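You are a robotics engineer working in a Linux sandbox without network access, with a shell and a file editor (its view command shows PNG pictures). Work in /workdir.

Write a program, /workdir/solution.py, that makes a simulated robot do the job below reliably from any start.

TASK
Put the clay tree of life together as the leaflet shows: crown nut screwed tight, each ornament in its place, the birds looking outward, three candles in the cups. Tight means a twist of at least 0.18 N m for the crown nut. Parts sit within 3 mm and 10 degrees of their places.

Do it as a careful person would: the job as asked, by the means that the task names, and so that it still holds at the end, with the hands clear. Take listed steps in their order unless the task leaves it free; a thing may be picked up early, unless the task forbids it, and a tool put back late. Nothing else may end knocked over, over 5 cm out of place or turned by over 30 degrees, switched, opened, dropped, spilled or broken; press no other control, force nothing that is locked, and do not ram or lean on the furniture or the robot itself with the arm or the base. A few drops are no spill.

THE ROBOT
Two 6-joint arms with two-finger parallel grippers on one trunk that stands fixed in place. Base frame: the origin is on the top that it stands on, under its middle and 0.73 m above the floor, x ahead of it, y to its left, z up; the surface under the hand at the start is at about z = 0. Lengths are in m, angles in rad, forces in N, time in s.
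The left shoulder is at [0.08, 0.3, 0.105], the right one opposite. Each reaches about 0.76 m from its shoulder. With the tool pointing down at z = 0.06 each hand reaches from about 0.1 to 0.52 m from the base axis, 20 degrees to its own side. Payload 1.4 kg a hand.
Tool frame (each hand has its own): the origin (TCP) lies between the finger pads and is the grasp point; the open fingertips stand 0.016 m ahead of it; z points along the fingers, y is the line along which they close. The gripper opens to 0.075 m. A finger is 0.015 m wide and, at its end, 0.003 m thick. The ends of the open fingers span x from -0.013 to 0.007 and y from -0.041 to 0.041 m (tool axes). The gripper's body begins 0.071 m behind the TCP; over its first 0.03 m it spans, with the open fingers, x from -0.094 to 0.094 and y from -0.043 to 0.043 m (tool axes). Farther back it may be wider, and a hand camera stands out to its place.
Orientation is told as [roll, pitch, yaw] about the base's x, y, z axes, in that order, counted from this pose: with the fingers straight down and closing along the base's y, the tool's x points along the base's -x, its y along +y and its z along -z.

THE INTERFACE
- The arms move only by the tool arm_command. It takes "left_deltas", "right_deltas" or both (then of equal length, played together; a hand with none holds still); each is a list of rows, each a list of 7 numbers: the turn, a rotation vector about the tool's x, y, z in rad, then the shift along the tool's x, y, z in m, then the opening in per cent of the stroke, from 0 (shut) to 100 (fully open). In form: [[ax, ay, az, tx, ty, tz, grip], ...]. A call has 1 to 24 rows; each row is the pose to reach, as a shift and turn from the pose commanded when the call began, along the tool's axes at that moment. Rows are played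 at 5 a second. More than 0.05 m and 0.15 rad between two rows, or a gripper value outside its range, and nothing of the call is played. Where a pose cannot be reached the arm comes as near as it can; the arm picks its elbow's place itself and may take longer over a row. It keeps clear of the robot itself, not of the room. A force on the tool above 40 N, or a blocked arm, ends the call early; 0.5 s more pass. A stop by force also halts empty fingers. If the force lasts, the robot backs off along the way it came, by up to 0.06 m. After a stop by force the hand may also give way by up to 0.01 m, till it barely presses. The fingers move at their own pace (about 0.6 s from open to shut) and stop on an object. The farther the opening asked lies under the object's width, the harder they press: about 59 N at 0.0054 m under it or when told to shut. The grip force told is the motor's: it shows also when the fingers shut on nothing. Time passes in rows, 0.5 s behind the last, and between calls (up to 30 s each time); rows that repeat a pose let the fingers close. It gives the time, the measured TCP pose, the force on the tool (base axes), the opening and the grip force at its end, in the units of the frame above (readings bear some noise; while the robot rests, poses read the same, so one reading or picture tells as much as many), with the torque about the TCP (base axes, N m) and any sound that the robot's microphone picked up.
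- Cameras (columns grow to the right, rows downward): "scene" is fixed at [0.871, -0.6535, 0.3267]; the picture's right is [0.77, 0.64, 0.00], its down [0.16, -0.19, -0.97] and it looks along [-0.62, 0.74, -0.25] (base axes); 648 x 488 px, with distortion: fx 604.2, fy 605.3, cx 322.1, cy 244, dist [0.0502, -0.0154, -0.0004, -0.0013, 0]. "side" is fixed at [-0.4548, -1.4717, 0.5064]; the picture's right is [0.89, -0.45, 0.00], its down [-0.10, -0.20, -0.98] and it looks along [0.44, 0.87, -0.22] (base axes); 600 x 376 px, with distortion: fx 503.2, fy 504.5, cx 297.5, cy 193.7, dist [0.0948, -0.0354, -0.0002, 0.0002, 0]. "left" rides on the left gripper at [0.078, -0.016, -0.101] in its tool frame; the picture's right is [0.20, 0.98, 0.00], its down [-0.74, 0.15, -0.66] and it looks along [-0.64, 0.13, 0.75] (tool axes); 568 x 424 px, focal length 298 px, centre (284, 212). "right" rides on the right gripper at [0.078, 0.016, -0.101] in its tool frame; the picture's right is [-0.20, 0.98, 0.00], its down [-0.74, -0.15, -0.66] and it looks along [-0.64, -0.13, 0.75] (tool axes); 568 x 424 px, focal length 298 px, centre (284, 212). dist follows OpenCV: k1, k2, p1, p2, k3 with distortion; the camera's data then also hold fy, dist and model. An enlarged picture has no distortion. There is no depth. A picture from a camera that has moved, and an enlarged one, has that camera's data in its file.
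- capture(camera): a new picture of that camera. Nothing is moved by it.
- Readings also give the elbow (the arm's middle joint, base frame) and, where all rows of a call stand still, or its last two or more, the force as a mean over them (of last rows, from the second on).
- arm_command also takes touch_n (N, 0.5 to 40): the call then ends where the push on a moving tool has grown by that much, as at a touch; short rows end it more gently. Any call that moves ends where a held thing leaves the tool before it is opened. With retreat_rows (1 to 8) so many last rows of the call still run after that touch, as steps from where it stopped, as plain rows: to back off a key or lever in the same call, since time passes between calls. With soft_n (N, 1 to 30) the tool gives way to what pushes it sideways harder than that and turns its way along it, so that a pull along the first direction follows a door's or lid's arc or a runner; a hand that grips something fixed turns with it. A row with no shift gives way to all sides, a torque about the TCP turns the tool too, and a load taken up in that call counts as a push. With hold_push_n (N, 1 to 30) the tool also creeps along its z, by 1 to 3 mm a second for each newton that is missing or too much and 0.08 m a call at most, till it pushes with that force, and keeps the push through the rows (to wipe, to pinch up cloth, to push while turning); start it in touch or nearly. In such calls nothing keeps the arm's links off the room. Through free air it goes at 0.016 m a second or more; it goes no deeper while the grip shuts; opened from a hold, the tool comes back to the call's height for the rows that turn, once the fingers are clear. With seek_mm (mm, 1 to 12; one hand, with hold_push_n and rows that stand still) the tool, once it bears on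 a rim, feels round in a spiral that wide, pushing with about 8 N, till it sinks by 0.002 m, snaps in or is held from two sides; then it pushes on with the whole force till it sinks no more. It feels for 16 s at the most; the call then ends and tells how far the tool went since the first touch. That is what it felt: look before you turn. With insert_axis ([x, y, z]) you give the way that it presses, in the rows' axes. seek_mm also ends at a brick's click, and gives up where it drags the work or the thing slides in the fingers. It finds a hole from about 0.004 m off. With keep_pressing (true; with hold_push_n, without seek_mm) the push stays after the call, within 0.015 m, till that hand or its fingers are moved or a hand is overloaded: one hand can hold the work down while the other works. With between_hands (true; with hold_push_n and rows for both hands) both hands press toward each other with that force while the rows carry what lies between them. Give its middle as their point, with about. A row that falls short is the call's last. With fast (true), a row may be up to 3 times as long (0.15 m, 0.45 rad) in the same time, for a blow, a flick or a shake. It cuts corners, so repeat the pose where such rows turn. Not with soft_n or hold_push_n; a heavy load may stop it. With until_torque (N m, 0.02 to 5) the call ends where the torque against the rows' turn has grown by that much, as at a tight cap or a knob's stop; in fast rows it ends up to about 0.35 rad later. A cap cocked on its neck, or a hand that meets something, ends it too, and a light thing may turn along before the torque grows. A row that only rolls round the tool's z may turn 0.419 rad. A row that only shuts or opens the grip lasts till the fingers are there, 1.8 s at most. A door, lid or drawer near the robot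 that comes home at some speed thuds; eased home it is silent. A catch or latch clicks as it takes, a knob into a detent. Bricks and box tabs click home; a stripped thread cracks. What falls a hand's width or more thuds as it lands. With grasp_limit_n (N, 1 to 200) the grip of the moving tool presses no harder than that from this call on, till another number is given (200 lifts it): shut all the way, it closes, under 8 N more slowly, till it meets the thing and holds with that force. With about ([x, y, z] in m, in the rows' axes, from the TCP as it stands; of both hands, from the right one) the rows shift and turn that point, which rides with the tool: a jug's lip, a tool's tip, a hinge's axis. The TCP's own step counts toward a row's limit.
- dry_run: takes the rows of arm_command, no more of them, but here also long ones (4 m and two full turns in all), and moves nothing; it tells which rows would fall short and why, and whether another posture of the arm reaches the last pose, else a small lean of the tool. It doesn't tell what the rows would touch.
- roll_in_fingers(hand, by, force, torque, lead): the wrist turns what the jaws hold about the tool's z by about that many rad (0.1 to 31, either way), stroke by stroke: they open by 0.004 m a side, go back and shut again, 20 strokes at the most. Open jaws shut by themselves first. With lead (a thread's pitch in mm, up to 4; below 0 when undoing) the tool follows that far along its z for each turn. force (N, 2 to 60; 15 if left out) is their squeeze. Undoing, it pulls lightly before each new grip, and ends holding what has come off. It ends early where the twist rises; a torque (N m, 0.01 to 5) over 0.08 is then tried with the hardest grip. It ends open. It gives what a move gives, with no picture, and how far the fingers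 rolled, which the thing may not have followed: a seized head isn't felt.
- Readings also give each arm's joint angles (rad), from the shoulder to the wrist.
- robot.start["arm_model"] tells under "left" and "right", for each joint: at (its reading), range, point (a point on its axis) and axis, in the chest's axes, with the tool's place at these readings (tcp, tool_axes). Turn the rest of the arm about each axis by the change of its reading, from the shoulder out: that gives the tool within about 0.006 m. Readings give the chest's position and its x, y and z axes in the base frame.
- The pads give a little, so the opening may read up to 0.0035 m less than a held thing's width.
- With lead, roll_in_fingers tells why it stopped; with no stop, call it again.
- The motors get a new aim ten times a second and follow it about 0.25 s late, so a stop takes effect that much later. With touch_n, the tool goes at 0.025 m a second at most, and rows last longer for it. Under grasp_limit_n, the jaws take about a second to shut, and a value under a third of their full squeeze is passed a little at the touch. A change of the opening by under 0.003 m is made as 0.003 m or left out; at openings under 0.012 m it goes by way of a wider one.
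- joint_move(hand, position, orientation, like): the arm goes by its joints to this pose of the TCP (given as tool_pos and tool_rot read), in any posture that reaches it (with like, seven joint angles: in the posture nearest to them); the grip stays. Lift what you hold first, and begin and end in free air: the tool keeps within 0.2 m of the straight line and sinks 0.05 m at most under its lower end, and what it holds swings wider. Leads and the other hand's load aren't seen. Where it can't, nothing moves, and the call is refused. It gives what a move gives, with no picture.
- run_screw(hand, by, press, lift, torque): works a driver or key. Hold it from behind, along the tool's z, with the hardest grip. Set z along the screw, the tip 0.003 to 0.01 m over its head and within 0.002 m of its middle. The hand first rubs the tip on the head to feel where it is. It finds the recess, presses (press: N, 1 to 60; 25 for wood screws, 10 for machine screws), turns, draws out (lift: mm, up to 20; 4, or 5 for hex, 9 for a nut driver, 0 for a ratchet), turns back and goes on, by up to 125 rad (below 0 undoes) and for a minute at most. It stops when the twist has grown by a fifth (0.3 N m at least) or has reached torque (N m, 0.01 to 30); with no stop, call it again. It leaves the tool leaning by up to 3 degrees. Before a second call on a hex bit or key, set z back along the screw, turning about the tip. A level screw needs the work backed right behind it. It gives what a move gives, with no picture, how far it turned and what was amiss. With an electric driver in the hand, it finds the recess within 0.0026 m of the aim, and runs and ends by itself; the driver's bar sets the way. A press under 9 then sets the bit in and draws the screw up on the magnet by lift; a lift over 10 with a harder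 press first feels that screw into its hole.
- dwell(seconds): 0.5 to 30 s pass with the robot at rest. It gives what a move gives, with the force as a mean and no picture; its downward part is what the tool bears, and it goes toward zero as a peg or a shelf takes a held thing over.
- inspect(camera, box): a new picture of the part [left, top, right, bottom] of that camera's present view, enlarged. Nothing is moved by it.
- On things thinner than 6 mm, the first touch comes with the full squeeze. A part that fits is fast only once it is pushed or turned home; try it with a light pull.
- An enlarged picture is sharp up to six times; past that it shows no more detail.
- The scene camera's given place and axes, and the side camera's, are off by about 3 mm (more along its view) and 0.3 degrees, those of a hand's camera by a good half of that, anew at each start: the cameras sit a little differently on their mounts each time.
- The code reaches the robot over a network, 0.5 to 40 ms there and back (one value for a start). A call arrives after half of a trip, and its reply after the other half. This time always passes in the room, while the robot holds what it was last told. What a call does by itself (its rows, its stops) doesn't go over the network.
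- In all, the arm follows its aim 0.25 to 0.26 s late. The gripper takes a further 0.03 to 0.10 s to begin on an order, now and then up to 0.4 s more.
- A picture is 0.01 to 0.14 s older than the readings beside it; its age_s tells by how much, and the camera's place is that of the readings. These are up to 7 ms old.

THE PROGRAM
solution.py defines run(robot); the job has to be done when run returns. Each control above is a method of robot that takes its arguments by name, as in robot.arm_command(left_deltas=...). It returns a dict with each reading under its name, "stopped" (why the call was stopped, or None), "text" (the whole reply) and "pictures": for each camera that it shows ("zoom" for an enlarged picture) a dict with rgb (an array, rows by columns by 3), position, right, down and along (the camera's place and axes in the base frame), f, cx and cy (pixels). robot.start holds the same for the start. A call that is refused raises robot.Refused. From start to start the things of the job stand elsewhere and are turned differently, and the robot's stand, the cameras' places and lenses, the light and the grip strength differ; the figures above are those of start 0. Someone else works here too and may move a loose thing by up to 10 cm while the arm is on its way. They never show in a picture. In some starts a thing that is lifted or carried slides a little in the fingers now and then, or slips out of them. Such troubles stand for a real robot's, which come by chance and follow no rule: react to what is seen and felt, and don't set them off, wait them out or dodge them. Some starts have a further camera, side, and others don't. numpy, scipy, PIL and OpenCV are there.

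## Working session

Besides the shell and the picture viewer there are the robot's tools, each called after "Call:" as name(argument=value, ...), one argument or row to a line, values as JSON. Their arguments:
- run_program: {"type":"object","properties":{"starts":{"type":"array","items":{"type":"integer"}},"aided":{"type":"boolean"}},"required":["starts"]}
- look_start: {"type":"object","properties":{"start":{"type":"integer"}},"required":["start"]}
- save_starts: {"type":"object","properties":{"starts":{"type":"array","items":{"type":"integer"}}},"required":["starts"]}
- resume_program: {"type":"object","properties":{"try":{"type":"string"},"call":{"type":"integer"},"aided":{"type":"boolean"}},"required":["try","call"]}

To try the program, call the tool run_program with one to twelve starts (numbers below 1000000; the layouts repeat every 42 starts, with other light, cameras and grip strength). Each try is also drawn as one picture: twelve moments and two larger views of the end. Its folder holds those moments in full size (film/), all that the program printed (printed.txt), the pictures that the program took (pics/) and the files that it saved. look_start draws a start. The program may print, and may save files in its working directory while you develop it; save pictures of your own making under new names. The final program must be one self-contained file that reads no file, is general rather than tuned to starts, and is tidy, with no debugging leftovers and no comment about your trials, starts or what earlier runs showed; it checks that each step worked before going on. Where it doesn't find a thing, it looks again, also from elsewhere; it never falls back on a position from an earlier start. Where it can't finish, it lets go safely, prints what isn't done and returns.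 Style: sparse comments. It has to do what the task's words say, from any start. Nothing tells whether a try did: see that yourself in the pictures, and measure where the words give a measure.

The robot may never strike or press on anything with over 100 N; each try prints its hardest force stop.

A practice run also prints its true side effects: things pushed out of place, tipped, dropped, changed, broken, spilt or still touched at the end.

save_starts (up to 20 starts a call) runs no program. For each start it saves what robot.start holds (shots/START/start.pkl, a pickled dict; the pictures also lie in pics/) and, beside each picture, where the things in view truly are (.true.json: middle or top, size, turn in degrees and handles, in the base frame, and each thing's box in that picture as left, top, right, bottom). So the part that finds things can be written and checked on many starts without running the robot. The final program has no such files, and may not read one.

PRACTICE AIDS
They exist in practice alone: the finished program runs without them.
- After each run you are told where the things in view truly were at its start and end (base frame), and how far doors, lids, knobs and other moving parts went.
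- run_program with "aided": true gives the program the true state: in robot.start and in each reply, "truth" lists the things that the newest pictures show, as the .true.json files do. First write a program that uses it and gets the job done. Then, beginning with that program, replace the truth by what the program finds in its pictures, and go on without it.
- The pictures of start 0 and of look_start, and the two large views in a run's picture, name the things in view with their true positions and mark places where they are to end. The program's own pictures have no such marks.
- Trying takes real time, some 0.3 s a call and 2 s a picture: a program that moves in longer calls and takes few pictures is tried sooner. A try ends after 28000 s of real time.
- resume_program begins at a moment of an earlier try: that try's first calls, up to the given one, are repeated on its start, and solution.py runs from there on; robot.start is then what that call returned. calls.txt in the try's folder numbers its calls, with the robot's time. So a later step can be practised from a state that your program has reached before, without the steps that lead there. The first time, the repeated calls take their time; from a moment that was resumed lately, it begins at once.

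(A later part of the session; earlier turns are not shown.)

```bash
cd /workdir && cat src/d_world.py src/f_plan.py
```

```text
# ---------------------------------------------------------------- kinds of things

class Field:
    """Distances from a shape, kept on a grid."""

    def __init__(self, shape, cell):
        points = np.vstack([p.points for p in shape])
        self.cell, self.low = cell, points.min(0) - 12 * cell
        solid = np.zeros(np.ceil(np.ptp(points, axis=0) / cell).astype(int) + 25, bool)
        for piece in shape:
            a = ((piece.points.min(0) - self.low) / cell).astype(int)
            b = ((piece.points.max(0) - self.low) / cell).astype(int) + 2
            X = np.moveaxis(np.mgrid[a[0]:b[0], a[1]:b[1], a[2]:b[2]], 0, -1) * cell + self.low
            depth = (X @ piece.planes[:, :3].T + piece.planes[:, 3]).max(-1)
            solid[a[0]:b[0], a[1]:b[1], a[2]:b[2]] |= depth < 0.35 * cell
        self.far = (distance_transform_edt(~solid) * cell).astype(np.float32)
        self.skin = np.argwhere(solid & (distance_transform_edt(solid) < 1.5)) * cell + self.low

    def __call__(self, X):
        at = (X - self.low) / self.cell
        inside = np.clip(at, 0, np.array(self.far.shape) - 1)
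        i = (inside + 0.5).astype(int)
        return self.far[i[..., 0], i[..., 1], i[..., 2]] + 0.8 * self.cell * np.abs(at - inside).max(-1)


def finger_balls():
    balls = []
    for z, x0, x1, thick in ((14.7, -5.5, 6, 2.6), (11.5, -9, 6.3, 3), (8, -12, 6.5, 3.4), (4, -15, 6.8, 3.8), (-1, -19, 7, 4.4),
                             (-7, -23, 7.5, 5.2), (-14, -29, 8, 6.4), (-22, -35, 8.6, 9), (-31, -44, 9.5, 12), (-42, -70, 11, 18),
                             (-55, -94, 14, 26)):
        for x in np.linspace(x0 + thick / 2, x1 - thick / 2, int((x1 - x0 - thick) / (thick + 2)) + 2):
            balls.append((x, thick / 2, z, thick / 2))
    return np.array(balls) * MM


FINGER_BALLS = finger_balls()
TOPPLE = 0.006
HAND = {1: finger(1), -1: finger(-1), 0: palm()}


def hand_balls(hand, opening):
    """Balls (x, y, z, radius) in the tool's frame that fill the fingers, the gripper and its camera."""
    s = SIDE[hand]
    body = [(x, y, -88, 19) for x in (-78, -55, -30, -4) for y in (-27, 0, 27)] + [(-44, 0, z, 34) for z in (-120, -150)]
    camera = [(x, -s * x / 5, -112, 9) for x in (5, 20, 35, 50)] + [(84, -s * 17, -109, 23)]
    one = FINGER_BALLS + [0, opening / 2, 0, 0]
    return np.vstack([np.array(camera + body) * MM, one, one * [1, -1, 1, 1]])


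# A way to hold a part: the tool's pose in the part's frame, the width there, and how awkward it is.
Hold = namedtuple("Hold", "grasp width awkward")


def between_pads(X):
    """Middle and width of the points (tool's frame) that the pads would close on; no width unless it is a sure hold."""
    beyond = np.max([X[:, 2] - 0.016, X[:, 0] - 0.006, 0.6 * X[:, 2] - 0.8 * X[:, 0] - 0.014], 0)
    inner, outer = X[beyond < -0.002], X[beyond < 0.001]
    if len(inner) < 20 or np.ptp(outer[:, 1]) > np.ptp(inner[:, 1]) + 0.0015:
        return 0.0, 0.0
    low, high = outer[:, 1].min(), outer[:, 1].max()
    apart = cdist(outer[outer[:, 1] < low + 0.0007, ::2], outer[outer[:, 1] > high - 0.0007, ::2]).min()
    return (low + high) / 2, (high - low) * (apart < 0.12 * (high - low))


def grips(centre, width, tilts, depths, frames=(np.eye(3),), ease=0.0):
    """Ways to hold a place (mm) on a part. A tilt above 0 lowers the camera; depth is how far the place lies from
    the TCP toward the fingertips."""
    found = []
    for frame, tilt, depth in itertools.product(frames, tilts, depths):
        R = frame @ DOWN @ spin(1, -tilt * DEG)
        place = (np.array(centre) - R @ [-2 + depth / 6, 0, depth]) * MM
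        found.append(Hold(pose(R, place), width * MM, ease + abs(tilt - 15) / 90 + (depth - min(depths)) / 20))
    return found


class Kind:
    """A sort of thing. Copies are its turns about z that look alike; rests and leans are the tilts (degrees) at which
    it may lie, leans only by chance; shank is the length (mm) that goes into its host. Lays are the poses in which
    it may be set down, each with how unwelcome it is."""

    def __init__(self, name, shape, colour=None, cell=1.0, copies=1, holds=(), rests=(0,), leans=(), shank=0.0, squeeze=25):
        self.name, self.shape, self.colour = name, shape, colour
        self.shank, self.squeeze = shank * MM, squeeze
        self.points = np.vstack([p.points for p in shape])
        self.centre = (self.points.min(0) + self.points.max(0)) / 2
        self.radius = float(np.linalg.norm(self.points - self.centre, axis=1).max())
        self.field = Field(shape, cell * MM)
        skin = self.field.skin
        self.area = 0.27 * len(skin) * (cell * MM) ** 2
        self.balls = skin[np.unique((skin / (3.5 * cell * MM + 0.002)).round(), axis=0, return_index=True)[1]]
        self.round = copies > 2
        self.copies = pose(spin(2, np.arange(copies) * 2 * np.pi / copies))
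        self.rests = [self.resting(spin(0, tilt * DEG)) for tilt in rests]
        self.snap = 0.22 if leans else 0.4
        self.pinned = shank == 15
        self.lays = [(rest, 0.5 if tilt else 6.0 * self.pinned) for tilt, rest in zip(rests, self.rests) if tilt != 180] * 2
        self.lays += [(shifted(self.resting(spin(0, (tilt + off) * DEG)), TOPPLE * EZ), 2.5)
                      for tilt in rests for off in (-11, 11) if tilt % 180]
        self.attitudes = [self.resting(spin(2, yaw * DEG) @ spin(0, tilt * DEG)) for tilt in (*rests, *leans)
                          for yaw in range(0, 360 if tilt % 180 else max(360 // copies, 45), 15)]
        self.holds = [h for h in holds if self.closes(h)]

    def closes(self, hold):
        balls = hand_balls("left", hold.width + 4 * MM)
        return (self.field(apply(hold.grasp, balls[:, :3])) - balls[:, 3]).min() > 0

    def spare_holds(self, T):
        """Further ways to shift it as it lies in this pose: from above, wherever two faces oppose each other."""
        skin, found = apply(T, self.field.skin), []
        for yaw, tilt in itertools.product(range(0, 360, 15), range(-45, 46, 15)):
            R = spin(2, yaw * DEG) @ DOWN @ spin(1, -tilt * DEG)
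            tip = np.r_[apply(T, self.centre)[:2], skin[:, 2].min() + 0.003 + 0.006 * abs(R[2, 0])]
            sure = []
            for shift in np.arange(-0.024, 0.025, 0.003):
                tool = pose(R, tip + shift * unit(R[:, 0] * [1, 1, 0]) - 0.016 * R[:, 2])
                middle, width = between_pads(apply(inv(tool), skin))
                awkward = 1.0 + abs(tilt) / 90 + 20 * abs(shift) + 50 * max(width - 0.03, 0)
                if 0.003 < width < 0.055:
                    sure.append(Hold(inv(T) @ tool @ pose(None, middle * EY), 0.002 * np.round(width / 0.002), awkward))
            found += sorted(filter(self.closes, sure), key=lambda hold: hold.awkward)[:1]
        return found

    def resting(self, R):
        """The pose in which it stands turned by R on the table, its middle over the origin."""
        middle = R @ self.centre
        return pose(R, [-middle[0], -middle[1], -(self.points @ R[2]).min()])

    def apart(self, A, B):
        """The angle between two attitudes, as far as they can be told apart."""
        if self.round:
            return angle(A[:3, 2], B[:3, 2])
        return norm(gap(self.like(A, B), B)[:3])

    def like(self, T, model):
        """Of the poses that look the same as T, the one that is turned most like the model."""
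        M = T[:3, :3].T @ model[:3, :3]
        a, step = np.arctan2(M[1, 0] - M[0, 1], M[0, 0] + M[1, 1]), 2 * np.pi / len(self.copies)
        return T @ pose(spin(2, a if self.round else step * np.round(a / step)))

    def settled(self, T):
        """A measured pose made level and set on the table, where it nearly is so."""
        up, middle = T[2, :3], apply(T, self.centre)
        for rest in self.rests:
            true = rest[2, :3]
            if self.round:
                true = spin(2, np.arctan2(up[1], up[0]) - np.arctan2(true[1], true[0])) @ true
            if angle(true, up) < self.snap:
                T = nudged(T, np.r_[turn_of(swing(T[:3, :3] @ true, EZ)), 0, 0, 0], middle)
        low = apply(T, self.points)[:, 2].min()
        return shifted(T, -low * EZ) if low < 0.004 else T


def make_kinds():
    steep, any_way = range(-60, 61, 10), [*range(-60, 61, 10), -135, -120, -105, -90, -75, 75, 90, 105, 120, 135]
    both = [spin(2, 0.0), spin(2, np.pi)]

    def across(slope):
        return [spin(1, -slope * DEG) @ spin(2, a) for a in (np.pi / 2, -np.pi / 2)]

    flat = [s * t for s in (-1, 1) for t in (50, 60, 70, 80, 90, 100)]
    perch = (grips((2, 0, 28.5), 14, range(-120, 121, 15), (3, 9), both)
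             + grips((-16, 0, 37), 8.6, flat, (8, 11, 13), across(44), 0.2)
             + grips((2.5, 0, 26), 24.5, flat, (8, 11, 13), across(20), 0.6))
    ornament = dict(copies=24, shank=15)
    kinds = [
        Kind("foot", foot(), BLUE, 2, 2, holds=grips((0, 0, 112), 5.6, range(-90, 91, 10), (2,))
             + grips((0, 0, 112), 9, range(-90, 91, 10), (2,), [spin(2, np.pi / 2)]), squeeze=200),
        Kind("long bough", long_bough(), BLUE, 1.5, 2, leans=(90,), squeeze=200,
             holds=grips((48, 0, 31), 7, steep, (4,)) + grips((-48, 0, 31), 7, steep, (4,), ease=0.4)),
        Kind("short bough", short_bough(), BLUE, 1, 2, leans=(90,), squeeze=40, holds=grips((0, 0, 14), 33.2, steep, (5, 9))
             + grips((52, 0, 33), 14.7, range(-60, 61, 20), (6,), spin(2, np.radians(range(0, 360, 45))), 2.0)),
        Kind("bead", bead(), ORANGE, copies=24, holds=grips((0, 0, 21), 34, any_way, (2, 8)), rests=(0, 90)),
        Kind("crown nut", nut(), YELLOW, copies=24, holds=grips((0, 0, 25), 30, any_way, (2, 8)), rests=(0, 90, 180), shank=10),
        Kind("candle", candle(), PURPLE, copies=24, rests=(0, 90), shank=16,
             holds=grips((0, 0, 46), 18, any_way, (3, 8, 11)) + grips((0, 0, 34), 18, steep, (3, 8, 11), ease=0.1)),
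        Kind("pomegranate", pomegranate(), RED, holds=grips((0, 0, 26.6), 28, any_way, (3, 8)), rests=(0, 68), leans=(95, 146), **ornament),
        Kind("cactus", cactus(), GREEN, holds=grips((0, 0, 33), 24.5, any_way, (3, 8)), rests=(0, 91), leans=(128,), **ornament)]
    for name, colour in (("pink flower", PINK), ("orange flower", ORANGE)):
        kinds.append(Kind(name, flower(colour), colour, holds=grips((0, 0, 26.7), 29.5, any_way, (3, 8)),
                          rests=(0, 59, 93, 180), leans=(160,), **ornament))
    for name, colour in (("teal bird", TEAL), ("yellow bird", YELLOW)):
        kinds.append(Kind(name, bird(colour), colour, holds=perch, rests=(90, -90), leans=(0, 65, -65, 115, -115), shank=15))
    kinds += [Kind("leaflet", leaflet(), cell=4), Kind("pin rack", rack(60, 115), cell=2), Kind("candle rack", rack(30, 85), cell=2),
              Kind("arm mount", arm_mount(), cell=3), Kind("pole", pole(), cell=4)]
    return {kind.name: kind for kind in kinds}


class Thing:
    """A thing on the table or on its host; one that was seen only once keeps that patch."""

    def __init__(self, kind, T=np.eye(4), glimpse=None):
        self.kind, self.pose, self.glimpse = kind, T, glimpse
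        self.host = None

    @property
    def points(self):
        return apply(self.pose, self.kind.points)

    @property
    def centre(self):
        return apply(self.pose, self.kind.centre)

    @property
    def balls(self):
        return apply(self.pose, self.kind.balls)

    def carried_by(self, other):
        return self is other or (self.host is not None and self.host.carried_by(other))


def distances(things, X, radii):
    """How far each set of balls (X: sets, balls, 3) stays from the things; no more than 0.04 m is told."""
    flat = X.reshape(-1, 3)
    radii = np.broadcast_to(radii, X.shape[:-1]).ravel()
    least = np.full(len(flat), 0.04)
    low, high = (flat - radii[:, None] - 0.04).T.copy(), (flat + radii[:, None] + 0.04).T.copy()
    for thing in things:
        a, b = thing.points.min(0), thing.points.max(0)
        i = np.flatnonzero((low[2] < b[2]) & (low[1] < b[1]) & (high[1] > a[1]) & (low[0] < b[0]) & (high[0] > a[0]))
        if len(i):
            least[i] = np.minimum(least[i], thing.kind.field(apply(inv(thing.pose), flat[i])) - radii[i])
    return least.reshape(X.shape[:-1]).min(-1)


LINK_RADII = np.array([40, 40, 48, 44, 36, 34, 34, 34, 42, 40, 38, 36]) * MM


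def link_balls(points, axes):
    """Middles of the balls that fill upper arm, forearm and wrist, from the joints' points and axes."""
    def between(a, b, shares):
        return a[..., None, :] + np.array(shares)[:, None] * (b - a)[..., None, :]
    shoulder, elbow, knuckle, wrist = (points[..., j, :] for j in (1, 2, 3, 4))
    crook = elbow + 0.06 * np.cross(unit(knuckle - elbow), axes[..., 2, :])
    return np.concatenate([between(shoulder, elbow, (0.55, 0.77, 1)), between(crook, knuckle, np.linspace(0, 1, 6)),
                           between(knuckle, wrist, (0.5, 1)), (wrist + 0.044 * axes[..., 4, :])[..., None, :]], -2)


# ---------------------------------------------------------------- planning

BACK = 0.045
SLACK = 0.015
JOINT_EFFORT = np.array([1.5, 1.5, 1.2, 0.7, 0.7, 0.5])


class Limb:
    """An arm in some postures, as an obstacle."""
    colour = None

    def __init__(self, arm, postures, margin):
        X, radii = arm.balls(np.array(postures), arm.opening)
        keep = (radii > 0.008) | (np.arange(len(radii)) % 3 == 0)
        self.middles, self.radii = X[:, keep].reshape(-1, 3), np.tile(radii[keep] + margin, len(X))
        self.points = np.vstack([self.middles - 0.09, self.middles + 0.09])

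    def field(self, X):
        return np.concatenate([(cdist(x, self.middles) - self.radii).min(1) for x in np.array_split(X, len(X) // 4000 + 1)])


def beyond(hull, X):
    """How far points lie outside a convex outline on the table."""
    return (X[..., :2] @ hull.equations[:, :2].T + hull.equations[:, 2]).max(-1)


class Unseen:
    """The room that unknown things might fill: under a floor, and beyond the fence round the kit or else far ahead."""
    name, colour, points = "unseen", None, np.array([[-2, -2, 0], [2, 2, 0.3]])

    def __init__(self):
        self.floor, self.fence = -1.0, None

    def field(self, X):
        z = X[:, 2]
        far = 0.87 * (0.43 - X[:, 0]) + 0.5 * z if self.fence is None else 0.8 * z + 0.6 * (0.06 - beyond(self.fence, X))
        return np.minimum(np.maximum(far, z - 0.29), z - self.floor)


def clearance(arm, Q, opening, things, load=None):
    """How far links, hand and load (a kind, its pose in the tool's frame) keep from things, table and upper arm."""
    X, radii = arm.balls(Q, opening)
    body = slice(len(LINK_RADII) - 2, len(LINK_RADII) + 19)
    own = (np.linalg.norm(X[:, body, None] - X[:, None, :3], axis=-1) - radii[body, None] - radii[:3]).min((1, 2))
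    least = np.min([distances(things, X, radii), 2.5 * (X[..., 2] - radii).min(1) + 0.001, own], 0)
    if load is not None:
        X = apply(arm.forward(Q) @ load[1], load[0].balls)
        least = np.min([least, distances(things, X, 0.002), X[..., 2].min(1)], 0)
    return least


def stations(arm, holds, poses, away, things, wanted=None):
    """For each hold and each pose of a part, the cost of taking it there and shifting it away, or the reverse."""
    grasps, widths, _ = map(np.array, zip(*holds))
    tools = poses[None] @ grasps[:, None]
    stops = [tools, tools @ pose(None, -BACK * EZ), shifted(tools, away)]
    Q, room = arm.solve(np.array(stops))
    room = room.min(0)
    ok = (room > 0.01) & (np.abs(Q - Q[0]).max((0, -1)) < 1.0)
    if wanted is not None:
        ok &= wanted[:, None]
    clear = np.zeros(ok.shape)
    for width in np.unique(widths):
        pick = np.nonzero(ok & (widths == width)[:, None])
        least = np.full(len(pick[0]), 0.04)
        for stop, share, opening in ((0, 1, SLACK), (1, 0.45, SLACK), (1, 1, SLACK), (2, 0.4, 0), (2, 1, 0)):
            live = least > 0.0005
            if live.any():
                q = (1 - share) * Q[0][pick][live] + share * Q[stop][pick][live]
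                least[live] = np.minimum(least[live], clearance(arm, q, width + opening, things))
        clear[pick] = least
    reach = np.linalg.norm(tools[..., :2, 3] - arm.base[:2, 3], axis=-1)
    cost = 0.04 / np.maximum(room, 0.01) + 0.005 / np.maximum(clear, 5e-4) + 0.15 * np.abs(Q[0, ..., 4]) + 0.04 * Q[0, ..., 5] ** 2
    ok, sight = clear > 0.0005, np.linspace(0.35, 1, 6)[:, None] * arm.lens[:3, 3]
    cost[ok] += 150 * np.maximum(0.012 - distances(things, apply(tools[ok], np.vstack([sight, sight - sight[:, 2:] * BACK / sight[-1, 2] * EZ])), 0.0), 0)
    return np.where(ok, cost + 3 * np.maximum(reach - 0.42, 0), np.inf)


def find_path(arm, goal, opening, things, doubts, load, rng):
    """Postures that lead to the goal at a safe distance from things and from doubtful room, or None.
    Only near an end that lies closer to either may the way do so too."""
    ends = np.array([arm.q, goal])
    tools, slope = arm.forward(ends), 0.5
    tight = [clearance(arm, ends, opening, group, load) for group in (things, doubts)]

    def free(Q):
        away, ok = cdist(arm.forward(Q)[:, :3, 3], tools[:, :3, 3]), np.ones(len(Q), bool)
        for group, least, gain in zip((things, doubts), tight, (0.18, slope)):
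            need = np.minimum(0.6 * least, least) - 0.001 + np.where(least < 0, gain, 0.18) * away
            ok &= clearance(arm, Q, opening, group, load) > np.minimum(need.min(1), 0.022)
        return ok

    def passable(a, b):
        Q = np.linspace(a, b, int(norm((b - a) * JOINT_EFFORT) / 0.045) + 3)[1:-1]
        return free(Q[::4]).all() and free(Q).all()

    if passable(*ends):
        return ends[1:]
    above = arm.solve(np.array([shifted(T, h * EZ) for T in tools for h in (0.04, 0.09, 0.15)]))[0]
    for count, spread, slope in ((60, 0.15, 0.5), (150, 0.3, 0.4), (400, 0.6, 0.18)):
        along = np.clip(rng.uniform(-0.4, 1.4, (count, 1)), 0, 1)
        nodes = ends[0] + along * (ends[1] - ends[0]) + rng.normal(size=(count, 6)) * rng.uniform(0, spread, (count, 1))
        nodes[:, 1] -= rng.uniform(0, 2 * spread + 0.2, count)
        nodes = np.clip(np.vstack([nodes, above, arm.trail]), JOINT_LOW + 0.12, JOINT_HIGH - 0.12)
        nodes = np.vstack([ends, nodes[free(nodes) & (arm.solve(arm.forward(nodes))[1] > 0.03)]])
        lengths = cdist(nodes * JOINT_EFFORT, nodes * JOINT_EFFORT) + 0.1
        tried = np.zeros(lengths.shape, bool)
        for _ in range(2 * count):
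            far, before = dijkstra(lengths, indices=1, return_predecessors=True)
            if far[0] > 1e3:
                break
            way = [0]
            while way[-1] != 1:
                way.append(before[way[-1]])
            for a, b in zip(way, way[1:]):
                if not tried[a, b] and not passable(nodes[a], nodes[b]):
                    lengths[a, b] = lengths[b, a] = 1e6
                    break
                tried[a, b] = True
            else:
                return nodes[way[1:]]
    return None
```

```bash
cd /workdir && cat src/h_hands.py
```

```text
# ---------------------------------------------------------------- taking, placing and turning

PITCH = 0.001
STEP = 5 * DEG


class Place:
    """Where a part is to sit, on the table or in its host's frame, and how deep it goes in or on.
    Above and below are its neighbours on the trunk; way is how a part was last brought to it."""

    def __init__(self, name, kind, seat, on=None, depth=0.0):
        self.name, self.kind, self.seat, self.on, self.depth = name, kind, seat, on, depth
        self.rise = max(depth + 0.02, 0.025)
        self.part = self.above = self.below = self.way = None

    @property
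    def marks(self):
        """The parts by which it is found in a picture, the best first."""
        return [p.part for p in (self.on, self.below) if p and p.part]

    @property
    def pose(self):
        return self.seat if self.on is None else (self.on.part or self.on).pose @ self.seat

    @property
    def askew(self):
        return 0.0 if self.kind.round else wrap(heading(self.part.pose) - heading(self.pose))

    def ways(self):
        """The poses in which the part may be brought, and what each costs. A bird can be turned once it sits."""
        if self.on is None or len(self.kind.copies) > 1:
            return self.pose @ self.kind.copies, 0.0
        yaws = np.radians(np.arange(-180, 180, 15))
        return self.pose @ pose(spin(2, yaws)), 0.6 * (yaws != 0) + 0.1 * np.abs(yaws)


class Hands(Table):
    """The single acts of the job. Each checks its outcome and raises Trouble if that is amiss."""
    failures = 0

    def costs(self, arm, holds, poses, away, things, wanted=None):
        return stations(arm, holds, poses, away, things + self.neighbour(arm, [self.other(arm).home]), wanted)

    def rise_for(self, thing):
        """How far a thing has to be lifted to come free."""
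        rises = np.array([0.025, 0.04, 0.06, 0.085, 0.115])
        return rises[np.argmax(distances(self.standing(thing), thing.balls + rises[:, None, None] * EZ, 0.0) > 0.006)]

    def exits(self, thing):
        """Shifts that set a thing free: straight up, or sideways where the tree hangs over it."""
        def free(away, things, start=0 * EZ):
            clear = distances(things, thing.balls + start + np.linspace(0, 1, 10)[:, None, None] * away, 0.0)
            return clear.min() > min(clear[0], 0.005) - 0.0015

        up, tree = self.rise_for(thing) * EZ, [t for t in self.standing(thing) if t.host]
        if free(up, tree):
            return [up]
        sideways = np.c_[disc(0, 0, 0.055), np.full(12, 0.006)]
        return [d for d in sideways if free(d, self.standing(thing)) and free(up, tree, d)] or [up]

    def bear(self, arm, goal, height, pace=0.3, tolerance=None, **options):
        """Moves the load straight to this height over a pose; returns by how much it stays above that."""
        T = shifted(arm.load.kind.like(goal, arm.load.pose), height * EZ) @ inv(arm.held)
        self.follow_up(arm, arm.line(T, pace, arm.held[:3, 3], **options))
        if tolerance:
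            self.follow_up(arm, arm.settle(T, tolerance, arm.held[:3, 3]))
        return arm.load.pose[2, 3] - goal[2, 3] - height

    def locate(self, views, thing, reaches):
        """Corrects the pose of a thing that is at rest; returns how far it was off."""
        fit, before = self.fit(views, thing, information([0.03, 0.03, 0.1], [0.008, 0.008, 0.0025]), reaches), thing.centre
        if fit.score < 0.3:
            if thing.host is None:
                self.forget(thing)
            raise Trouble(f"the {thing.kind.name} is not where it was")
        self.move(thing, fit.pose)
        return norm(thing.centre - before)

    def let_go(self, arm, opening):
        arm.load = None
        arm.jaws(opening)
        arm.line(arm.tool @ pose(None, -BACK * EZ))

    @contextmanager
    def hand_at(self, arm, thing, grasp, width):
        """Brings the open fingers round a thing and yields the tool's pose; unless they take it, they then back off."""
        planned, fingers = thing.pose, hand_balls(arm.hand, width + SLACK)

        def goal(back=0.0):
            x = gap(planned @ grasp, thing.kind.like(thing.pose, planned) @ grasp)
            T = nudged(planned @ grasp, np.r_[x[:2].clip(-0.04, 0.04), x[2:]])
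            low = (apply(T, fingers[:, :3])[:, 2] - fingers[:, 3]).min()
            return shifted(T, max(0.002 - low, 0) * EZ) @ pose(None, -back * EZ)

        self.park(self.other(arm))
        if not self.visit(arm, arm.solve(goal(BACK))[0], width + SLACK):
            raise NoWay(f"no free way to the {thing.kind.name}")
        views = [self.look(arm, thing.points, 0.015)]
        off = self.locate(views, thing, WIDE)
        q, room = arm.solve(goal())
        if off > 0.012 or room < -0.03 or distances(self.standing(thing), *arm.balls(q[None], width + SLACK))[0] < -0.003:
            raise Trouble(f"the {thing.kind.name} has moved")
        self.follow_up(arm, arm.settle(goal(BACK), 0.003))
        try:
            for back, guard in ((0.02, {}), (0.0, {"touch_n": 20})):
                self.follow_up(arm, arm.line(goal(back), **guard))
                views[-1].slack = 0.0015
                views = [views[-1], self.look(arm, thing.points, 0.008)]
                self.locate(views, thing, NARROW)
                self.follow_up(arm, arm.settle(goal(back), 0.0015, tries=2, **guard))
            yield goal()
        finally:
            if not arm.load:
                self.let_go(arm, width + SLACK)
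                if thing.host is None:
                    self.move(thing, thing.kind.settled(thing.pose))

    @staticmethod
    def pinch(arm, width, squeeze):
        arm.jaws(0, squeeze)
        if not max(width - 0.006, 0.001) < arm.opening < width + 0.006:
            raise Trouble("the fingers did not close as they should")

    def take(self, arm, thing, grasp, width):
        hold, things = [Hold(grasp, width, 0)], self.obstacles(thing)
        away = min(self.exits(thing), key=lambda d: self.costs(arm, hold, thing.pose[None], d, things).min())
        with self.hand_at(arm, thing, grasp, width) as goal:
            self.pinch(arm, width, thing.kind.squeeze)
            arm.load, arm.held = thing, inv(goal) @ thing.pose
            arm.held[[0, 2], 3] = (inv(arm.tool) @ thing.pose)[[0, 2], 3]
        self.follow_up(arm, True)
        self.bear(arm, thing.pose, away[2], 0.5)
        if away[:2].any():
            self.bear(arm, shifted(thing.pose, away), -away[2])
        self.look_at_load(arm)

    def fit_load(self, arm, views, reaches):
        """Finds how the load sits in the fingers, also if it has slid; returns how far its lower end was off."""
        thing, tool = arm.load, arm.tool
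        belief = information([0.05, 0.12, 0.05], [0.003, 0.002, 0.003], tool[:3, :3], thing.centre - tool[:3, 3])
        fit, before = self.fit(views, thing, belief, reaches), thing.pose[:3, 3]
        if len(views) == 1:
            unmoved = self.fit(views, thing, 50 * belief, reaches)
            fit = unmoved if unmoved.score > fit.score - 0.08 else fit
        down = tool[:3, :3] @ unit(tool[2, :3] * [-1, 0, -1])
        for enough, tilts, slides in ((0.75, [0], (-7, 7, 14, 21)), (0.4, (-0.25, 0.25), (-7, 0, 7, 14, 21))):
            if fit.score < enough:
                starts = [nudged(thing.pose, np.r_[a * tool[:3, 1], s * MM * down], tool[:3, 3]) for a in tilts for s in slides]
                slid = max((self.fit(views, thing, belief, WIDE[1:], start) for start in starts), key=lambda f: f.score)
                fit = slid if slid.score > fit.score + 0.12 else fit
        if fit.score < 0.25:
            raise Trouble(f"the {thing.kind.name} does not show in the fingers")
        self.move(thing, fit.pose)
        arm.held = inv(tool) @ thing.pose
        return norm(thing.pose[:3, 3] - before)

    def look_at_load(self, arm):
        self.fit_load(arm, [self.look(arm, arm.load.points, 0.01)], WIDE[1:])

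    def holding_costs(self, arm, poses, rise):
        return self.costs(arm, [Hold(inv(arm.held), arm.opening, 0)], poses, rise * EZ, self.obstacles(arm.load))[0]

    def bring(self, arm, place):
        """Carries the load to over a place; returns its pose there in the place's frame."""
        ways, extra = place.ways()
        cost = self.holding_costs(arm, ways, place.rise) + extra
        if np.isinf(cost.min()):
            raise NoWay(f"the {place.kind.name} is not held so that it can be put down there")
        way = ways[np.argmin(cost)]
        self.travel(arm, arm.solve(shifted(way, place.rise * EZ) @ inv(arm.held))[0])
        return inv(place.pose) @ way

    def set_down(self, arm, place):
        """Puts the load on the table. One that may topple or roll has to be found anew."""
        thing = arm.load
        goal = place.pose @ self.bring(arm, place)
        try:
            self.look_at_load(arm)
        except Trouble:
            print(f"the {thing.kind.name} is set down by feel")
        else:
            self.bear(arm, goal, 0.007, tolerance=0.002)
        goal = thing.kind.like(goal, thing.pose)
        arm.line(shifted(goal, -0.003 * EZ) @ inv(arm.held), 0.2, free=False, rest=2, touch_n=15)
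        self.move(thing, goal)
        self.let_go(arm, arm.opening + SLACK)
        if thing.kind.pinned or goal[2, 2] < 0.99:
            return self.forget(thing)
        self.locate([self.look(arm, thing.points, 0.02)], thing, WIDE)
        self.move(thing, thing.kind.settled(thing.pose))

    # ------------------------------------------------------------ on the tree

    def unwatched(self, arm, point):
        """The cost of working at a point too near to the other arm's base for that arm to watch."""
        return np.clip(50 * (0.33 - norm((point - BASE[self.other(arm).hand])[:2])), 0, 2.5)

    def post(self, arm, point, postures, without):
        """Sends the other arm to where it sees a point from the side; returns the arms that watch."""
        eye, own = self.other(arm), point - (arm.forward(postures[0]) @ arm.lens)[:3, 3]
        for far, steep in ((0.45, (8, 40)), (0.65, (5, 70))):
            Q, rays = self.viewpoints(eye, point, 0.17, far, [without], steep, postures, 6000)
            if len(Q):
                across = np.abs(np.cross(unit(rays * [1, 1, 0]), unit(own * [1, 1, 0]))[:, 2])
                cost = 3 * np.linalg.norm((eye.forward(Q) @ eye.lens)[:, :3, 3] - point, axis=1) - 2 * rays[:, 2]
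                cost += 0.3 * np.linalg.norm((Q - eye.q) * JOINT_EFFORT, axis=1) - 4 * np.minimum(across, 0.9)
                if any(self.visit(eye, q, may_clear=False) for q in Q[np.argsort(cost)[:3]]):
                    return [arm, eye]
        self.park(eye, False)
        return [arm]

    def follow_host(self, views, host):
        """Takes note if the tree has shifted or the host has turned on the trunk."""
        fit = self.fit(views, host, information([0.002, 0.002, 0.06], [0.004, 0.004, 0.001]), WIDE)
        change = gap(host.pose, host.kind.like(fit.pose, host.pose))
        if fit.score > 0.4 and norm(change[3:5]) + host.kind.radius * abs(change[2]) > 0.0025:
            self.move(self.foot, shifted(self.foot.pose, change[3:] * [1, 1, 0]))
            self.move(host, swivelled(host.pose, change[2]))

    def anchored(self, views, marks):
        """Those views that show one of the marks, each with its camera shifted so that it shows where it is known."""
        found = []
        for view in map(copy.copy, views):
            view.slack = 5e-5
            for mark in marks:
                fit = self.fit([view], mark, information([0.005, 0.005, 0.01], 0.002), NARROW)
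                if fit.score > 0.3:
                    view.pose = mark.pose @ inv(mark.kind.like(fit.pose, mark.pose)) @ view.pose
                    found.append(view)
                    break
        return found

    def sight(self, arms, place, thing, whole):
        """Pictures of a part at its place: close up, or with all of its host, which is then followed."""
        host, mouth = place.on.part, apply(place.pose, place.depth * EZ)
        near = thing.points[np.linalg.norm((thing.points - mouth)[:, :2], axis=1) < 0.07]
        points = np.vstack([thing.points, host.points] if whole else [near, mouth + 0.02 * (CORNERS - EZ / 2)])
        views = [self.look(arm, points, 0.01) for arm in arms]
        if whole:
            for view in views:
                view.slack = 0.001
            self.follow_host(views, host)
        return views

    def watch(self, arms, place, whole=False):
        """Measures the first arm's load against its place's host; returns how far it was off."""
        views = self.anchored(self.sight(arms, place, arms[0].load, whole), place.marks)
        if not views:
            raise Trouble(f"the {place.on.name} is not where it was")
        return self.fit_load(arms[0], views, WIDE[1:] if whole else NARROW)

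    def insert(self, arm, place):
        """Sets the load in or on its place under the eyes of both hands."""
        thing = arm.load
        way = place.way = self.bring(arm, place)
        seated, backed = arm.solve(place.pose @ way @ inv(arm.held) @ pose(np.array([np.eye(3)] * 2), [0 * EZ, -BACK * EZ]))[0]
        arms = self.post(arm, apply(place.pose, (place.depth + 0.002) * EZ), [arm.q, (arm.q + seated) / 2, seated, backed], thing)
        self.watch(arms, place, True)
        for attempt in range(4):
            aside = pose(None, np.r_[self.rng.normal(size=2), 0] * 0.0006 * (attempt > 1)) @ way
            for _ in range(4):
                self.bear(arm, place.pose @ aside, place.depth + 0.0035)
                if self.watch(arms, place) < 0.0015:
                    break
            self.bear(arm, place.pose @ aside, place.depth + 0.002, tolerance=0.0008)
            if self.descend(arms, place, aside):
                break
            self.bear(arm, thing.pose, place.pose[2, 3] + place.depth + 0.005 - thing.pose[2, 3])
        else:
            raise Trouble(f"the {place.name} does not go in")
        self.let_go(arm, arm.opening + SLACK)
        thing.host, place.part = place.on.part, thing
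        self.move(thing, place.pose if len(thing.kind.copies) > 1 else place.pose @ way)
        self.verify(arms, place)

    def descend(self, arms, place, way):
        """Goes down by stages, so that a part that meets a rim presses but lightly; tells whether it got home."""
        for sunk in (0.005, 0.017, 0.1):
            height = max(place.depth - sunk, -0.001)
            allowed = 0.003 if height >= 0 else 0.006
            short = self.bear(arms[0], place.pose @ way, height, 0.25 if sunk < 0.1 else 0.4, free=False)
            if sunk == 0.005 or short > allowed:
                self.watch(arms, place)
                if arms[0].load.pose[2, 3] - place.pose[2, 3] - height > allowed:
                    return False
            if height < 0:
                return True

    def sits(self, views, place):
        """Whether the pictures show the part on its seat; its turn is taken from them."""
        thing, kind = place.part, place.kind
        self.move(thing, pose(spin(2, heading(thing.pose)), place.pose[:3, 3]))
        views = self.anchored(views, place.marks) or views
        fit = self.fit(views, thing, information([0.06, 0.06, 0.15], [0.0015, 0.0015, 0.004]), NARROW)
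        good = fit.score > 0.4 and norm(apply(fit.pose, kind.centre) - thing.centre) < 0.003 and fit.pose[2, 2] > np.cos(8 * DEG)
        if good:
            self.move(thing, pose(spin(2, heading(fit.pose)), place.pose[:3, 3]))
        return good, fit

    def verify(self, arms, place):
        if not self.sits(self.sight(arms, place, place.part, True), place)[0]:
            raise Trouble(f"the {place.name} is not seen on its seat")

    def best_stroke(self, thing, starts, turns, sink=0.0):
        """The arm, grasp, width and turn by which a seated part can be turned farthest toward one of the turns.
        The hand may begin at any of the starts, which are counted in steps round the part."""
        kind, best = thing.kind, (-np.inf,)
        yaws, things = pose(spin(2, STEP * np.arange(72))), self.obstacles(thing) + [t for t in self.things if t.host is thing]
        for arm, wanted in itertools.product(self.arms, turns):
            cost = self.costs(arm, kind.holds, shifted(thing.pose, -sink * EZ) @ yaws, sink * EZ, things) + self.unease(kind.holds)[:, None]
            steps = int(np.sign(wanted)) * np.arange(min(np.ceil(abs(wanted) / STEP), 33) + 1, dtype=int)
            worst = np.maximum.accumulate(cost[:, (np.array(starts)[:, None] + steps) % 72], 2)
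            done = np.minimum(np.abs(steps) * STEP, abs(wanted))
            merit = np.where(steps != 0, 2 * (done - abs(wanted)) + (done == abs(wanted)) - worst, -np.inf)
            merit -= 0.5 * self.unwatched(arm, thing.centre)
            g, start, k = np.unravel_index(np.argmax(merit), merit.shape)
            grasp, width, _ = kind.holds[g]
            best = max(best, (merit.max(), arm, yaws[starts[start]] @ grasp, width, np.sign(wanted) * done[k]), key=lambda b: b[0])
        if len(best) == 1:
            raise NoWay(f"the {kind.name} cannot be turned")
        return best[1:]

    def whim(self, count):
        """Chance costs that lead to other choices after a failure."""
        return self.rng.uniform(0, 0.25 * min(self.failures, 6), count)

    def unease(self, holds):
        return [hold.awkward for hold in holds] + self.whim(len(holds))

    def swivel(self, arm, start, axis, a, b, pace=1.0, **options):
        """Turns the hand from one angle off its start to another, about the upright axis through a point."""
        poses = np.array([swivelled(start, x, axis) for x in np.linspace(a, b, int(abs(b - a) / 0.05) + 2)])
        self.follow_up(arm, arm.follow(np.clip(arm.solve(poses)[0], JOINT_LOW, JOINT_HIGH), pace, **options))

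    def face(self, place):
        """Turns a seated part about its axis toward the heading that it should have."""
        thing, wanted = place.part, -place.askew
        other_way = [wanted - 2 * np.pi * np.sign(wanted)] * bool(abs(wanted) > 1)
        arm, grasp, width, by = self.best_stroke(thing, [0], [wanted] + other_way)
        with self.hand_at(arm, thing, grasp, width) as start:
            by -= wrap(wanted + place.askew)
            self.pinch(arm, width, 15)
            self.swivel(arm, start, thing.pose[:3, 3], 0, by, 0.7, free=False, rest=2)
            self.move(thing, swivelled(thing.pose, gap(start, arm.tool)[2]))
        self.verify([arm], place)

    def follow_crown(self, arms, place):
        """Pictures of the nut, anchored on the part under it. The tree creeps as the nut is turned, and is followed."""
        bough, views = place.below.part, self.sight(arms, place.below, place.part, False)
        for view in views[1:]:
            view.slack = 0.001
        fit = self.fit(views, bough, information([0.005, 0.005, 0.1], [0.003, 0.003, 0.001]), WIDE)
        if fit.score < 0.3:
            raise Trouble(f"the {place.below.name} is not where it was")
        change = gap(bough.pose, fit.pose)
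        self.move(self.foot, shifted(swivelled(self.foot.pose, change[2]), change[3:] * [1, 1, 0]))
        return self.anchored(views, [bough])

    def thread_left(self, arms, place):
        """Measures how far the nut stands above the part under it."""
        nut, home = place.part, place.below.pose[2, 3] + place.below.kind.shape[0].points[:, 2].max()
        fit = self.fit(self.follow_crown(arms, place), nut, information(0.03, [0.001, 0.001, 0.003]), NARROW)
        if fit.score < 0.3:
            raise Trouble("the nut is not seen on its thread")
        left = np.clip(fit.pose[2, 3] - home, 0, 0.007)
        place.seat = shifted(place.seat, (home + left - place.pose[2, 3]) * EZ)
        self.move(nut, shifted(nut.pose, (home + left - nut.pose[2, 3]) * EZ))
        return left

    def nut_dots(self, arm, place):
        """The ten red dots round the nut as a wave in the frame of the part under it: its phase is ten times their turn."""
        for view in self.follow_crown([arm], place):
            frame = pose(place.below.part.pose[:3, :3], [*place.below.part.pose[:2, 3], place.pose[2, 3]])
            eye = apply(inv(frame), view.pose[:3, 3])
            a, z = np.meshgrid(np.arctan2(eye[1], eye[0]) + np.arange(-36, 36) * DEG, [0.025, 0.026, 0.027])
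            rgb = view.sample(view.project(apply(frame, np.stack([0.015 * np.cos(a), 0.015 * np.sin(a), z], -1))))
            return np.mean((1 - rgb[..., 1] / (rgb[..., 0] + 1)) * np.exp(10j * a))
        return 0j

    def tighten(self, place):
        """Runs the nut down in long strokes with a light grip, and the last of the way in short steps."""
        nut, left = place.part, 0.007
        arm, grasp, width, by = self.best_stroke(nut, range(72), [-33 * STEP], 0.008)
        with self.hand_at(arm, nut, grasp, width) as start:
            drop, axis = -by / (2 * np.pi) * PITCH, nut.pose[:3, 3]
            sweep = arm.solve(np.array([swivelled(start, a, axis) for a in np.linspace(0, by, 9)]))[0]
            arms = self.post(arm, nut.centre - 0.012 * EZ, sweep, nut)
            for count in range(int(9 * PITCH / drop)):
                seen = self.thread_left(arms, place)
                if count * drop > 2.5 * PITCH and seen > 5.3 * PITCH:
                    nut.host = place.part = None
                    break
                left = min(seen, left - drop / 2)
                start, axis = shifted(start, nut.pose[:3, 3] - axis), nut.pose[:3, 3]
                self.follow_up(arm, arm.settle(start, 0.0012, tries=1))
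                if left > drop + 0.65 * PITCH:
                    self.pinch(arm, width, 8)
                    self.swivel(arm, shifted(start, -0.003 * EZ), axis, 0, by, free=False)
                elif self.firm_up(arm, place, start, width, by):
                    return
                arm.jaws(width + SLACK)
                self.swivel(arm, shifted(start, nut.pose[:3, 3] - axis), nut.pose[:3, 3], by, 0)
        raise Trouble("the nut does not get tight")

    def firm_up(self, arm, place, start, width, by):
        """One stroke in short steps. Once the nut lags behind a light grip, the hardest one takes over and bears down, so
        that the foot holds on the table. Tells whether the nut then stands, so that the fingers slip or the tree turns along."""
        axis, angles = place.part.pose[:3, 3], np.linspace(0, by, int(-by / (12 * DEG)) + 2)
        self.pinch(arm, width, 10)
        dots, twist, stands, hard = self.nut_dots(arm, place), 0.0, 0, False
        try:
            for a, b in zip(angles, angles[1:]):
                self.swivel(arm, shifted(start, -(0.006 if hard else 0.003) * EZ), axis, a, b, 0.6, free=False)
                torque = arm.reply[arm.hand + "_wrist_torque"][2]
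                before, dots, twist = dots, self.nut_dots(arm, place), max(twist, torque)
                clear = min(abs(before), abs(dots)) > 0.03
                share = abs(np.angle(dots / before)) / 10 / (a - b) if clear else 0.5 * (torque < 0.3)
                stands += hard and share < 0.4
                if stands >= (2 if twist > 0.28 else 4):
                    return True
                if share < 0.6 and not hard:
                    hard = True
                    self.pinch(arm, width, 200)
            return False
        finally:
            arm.line(arm.tool, free=False)
```

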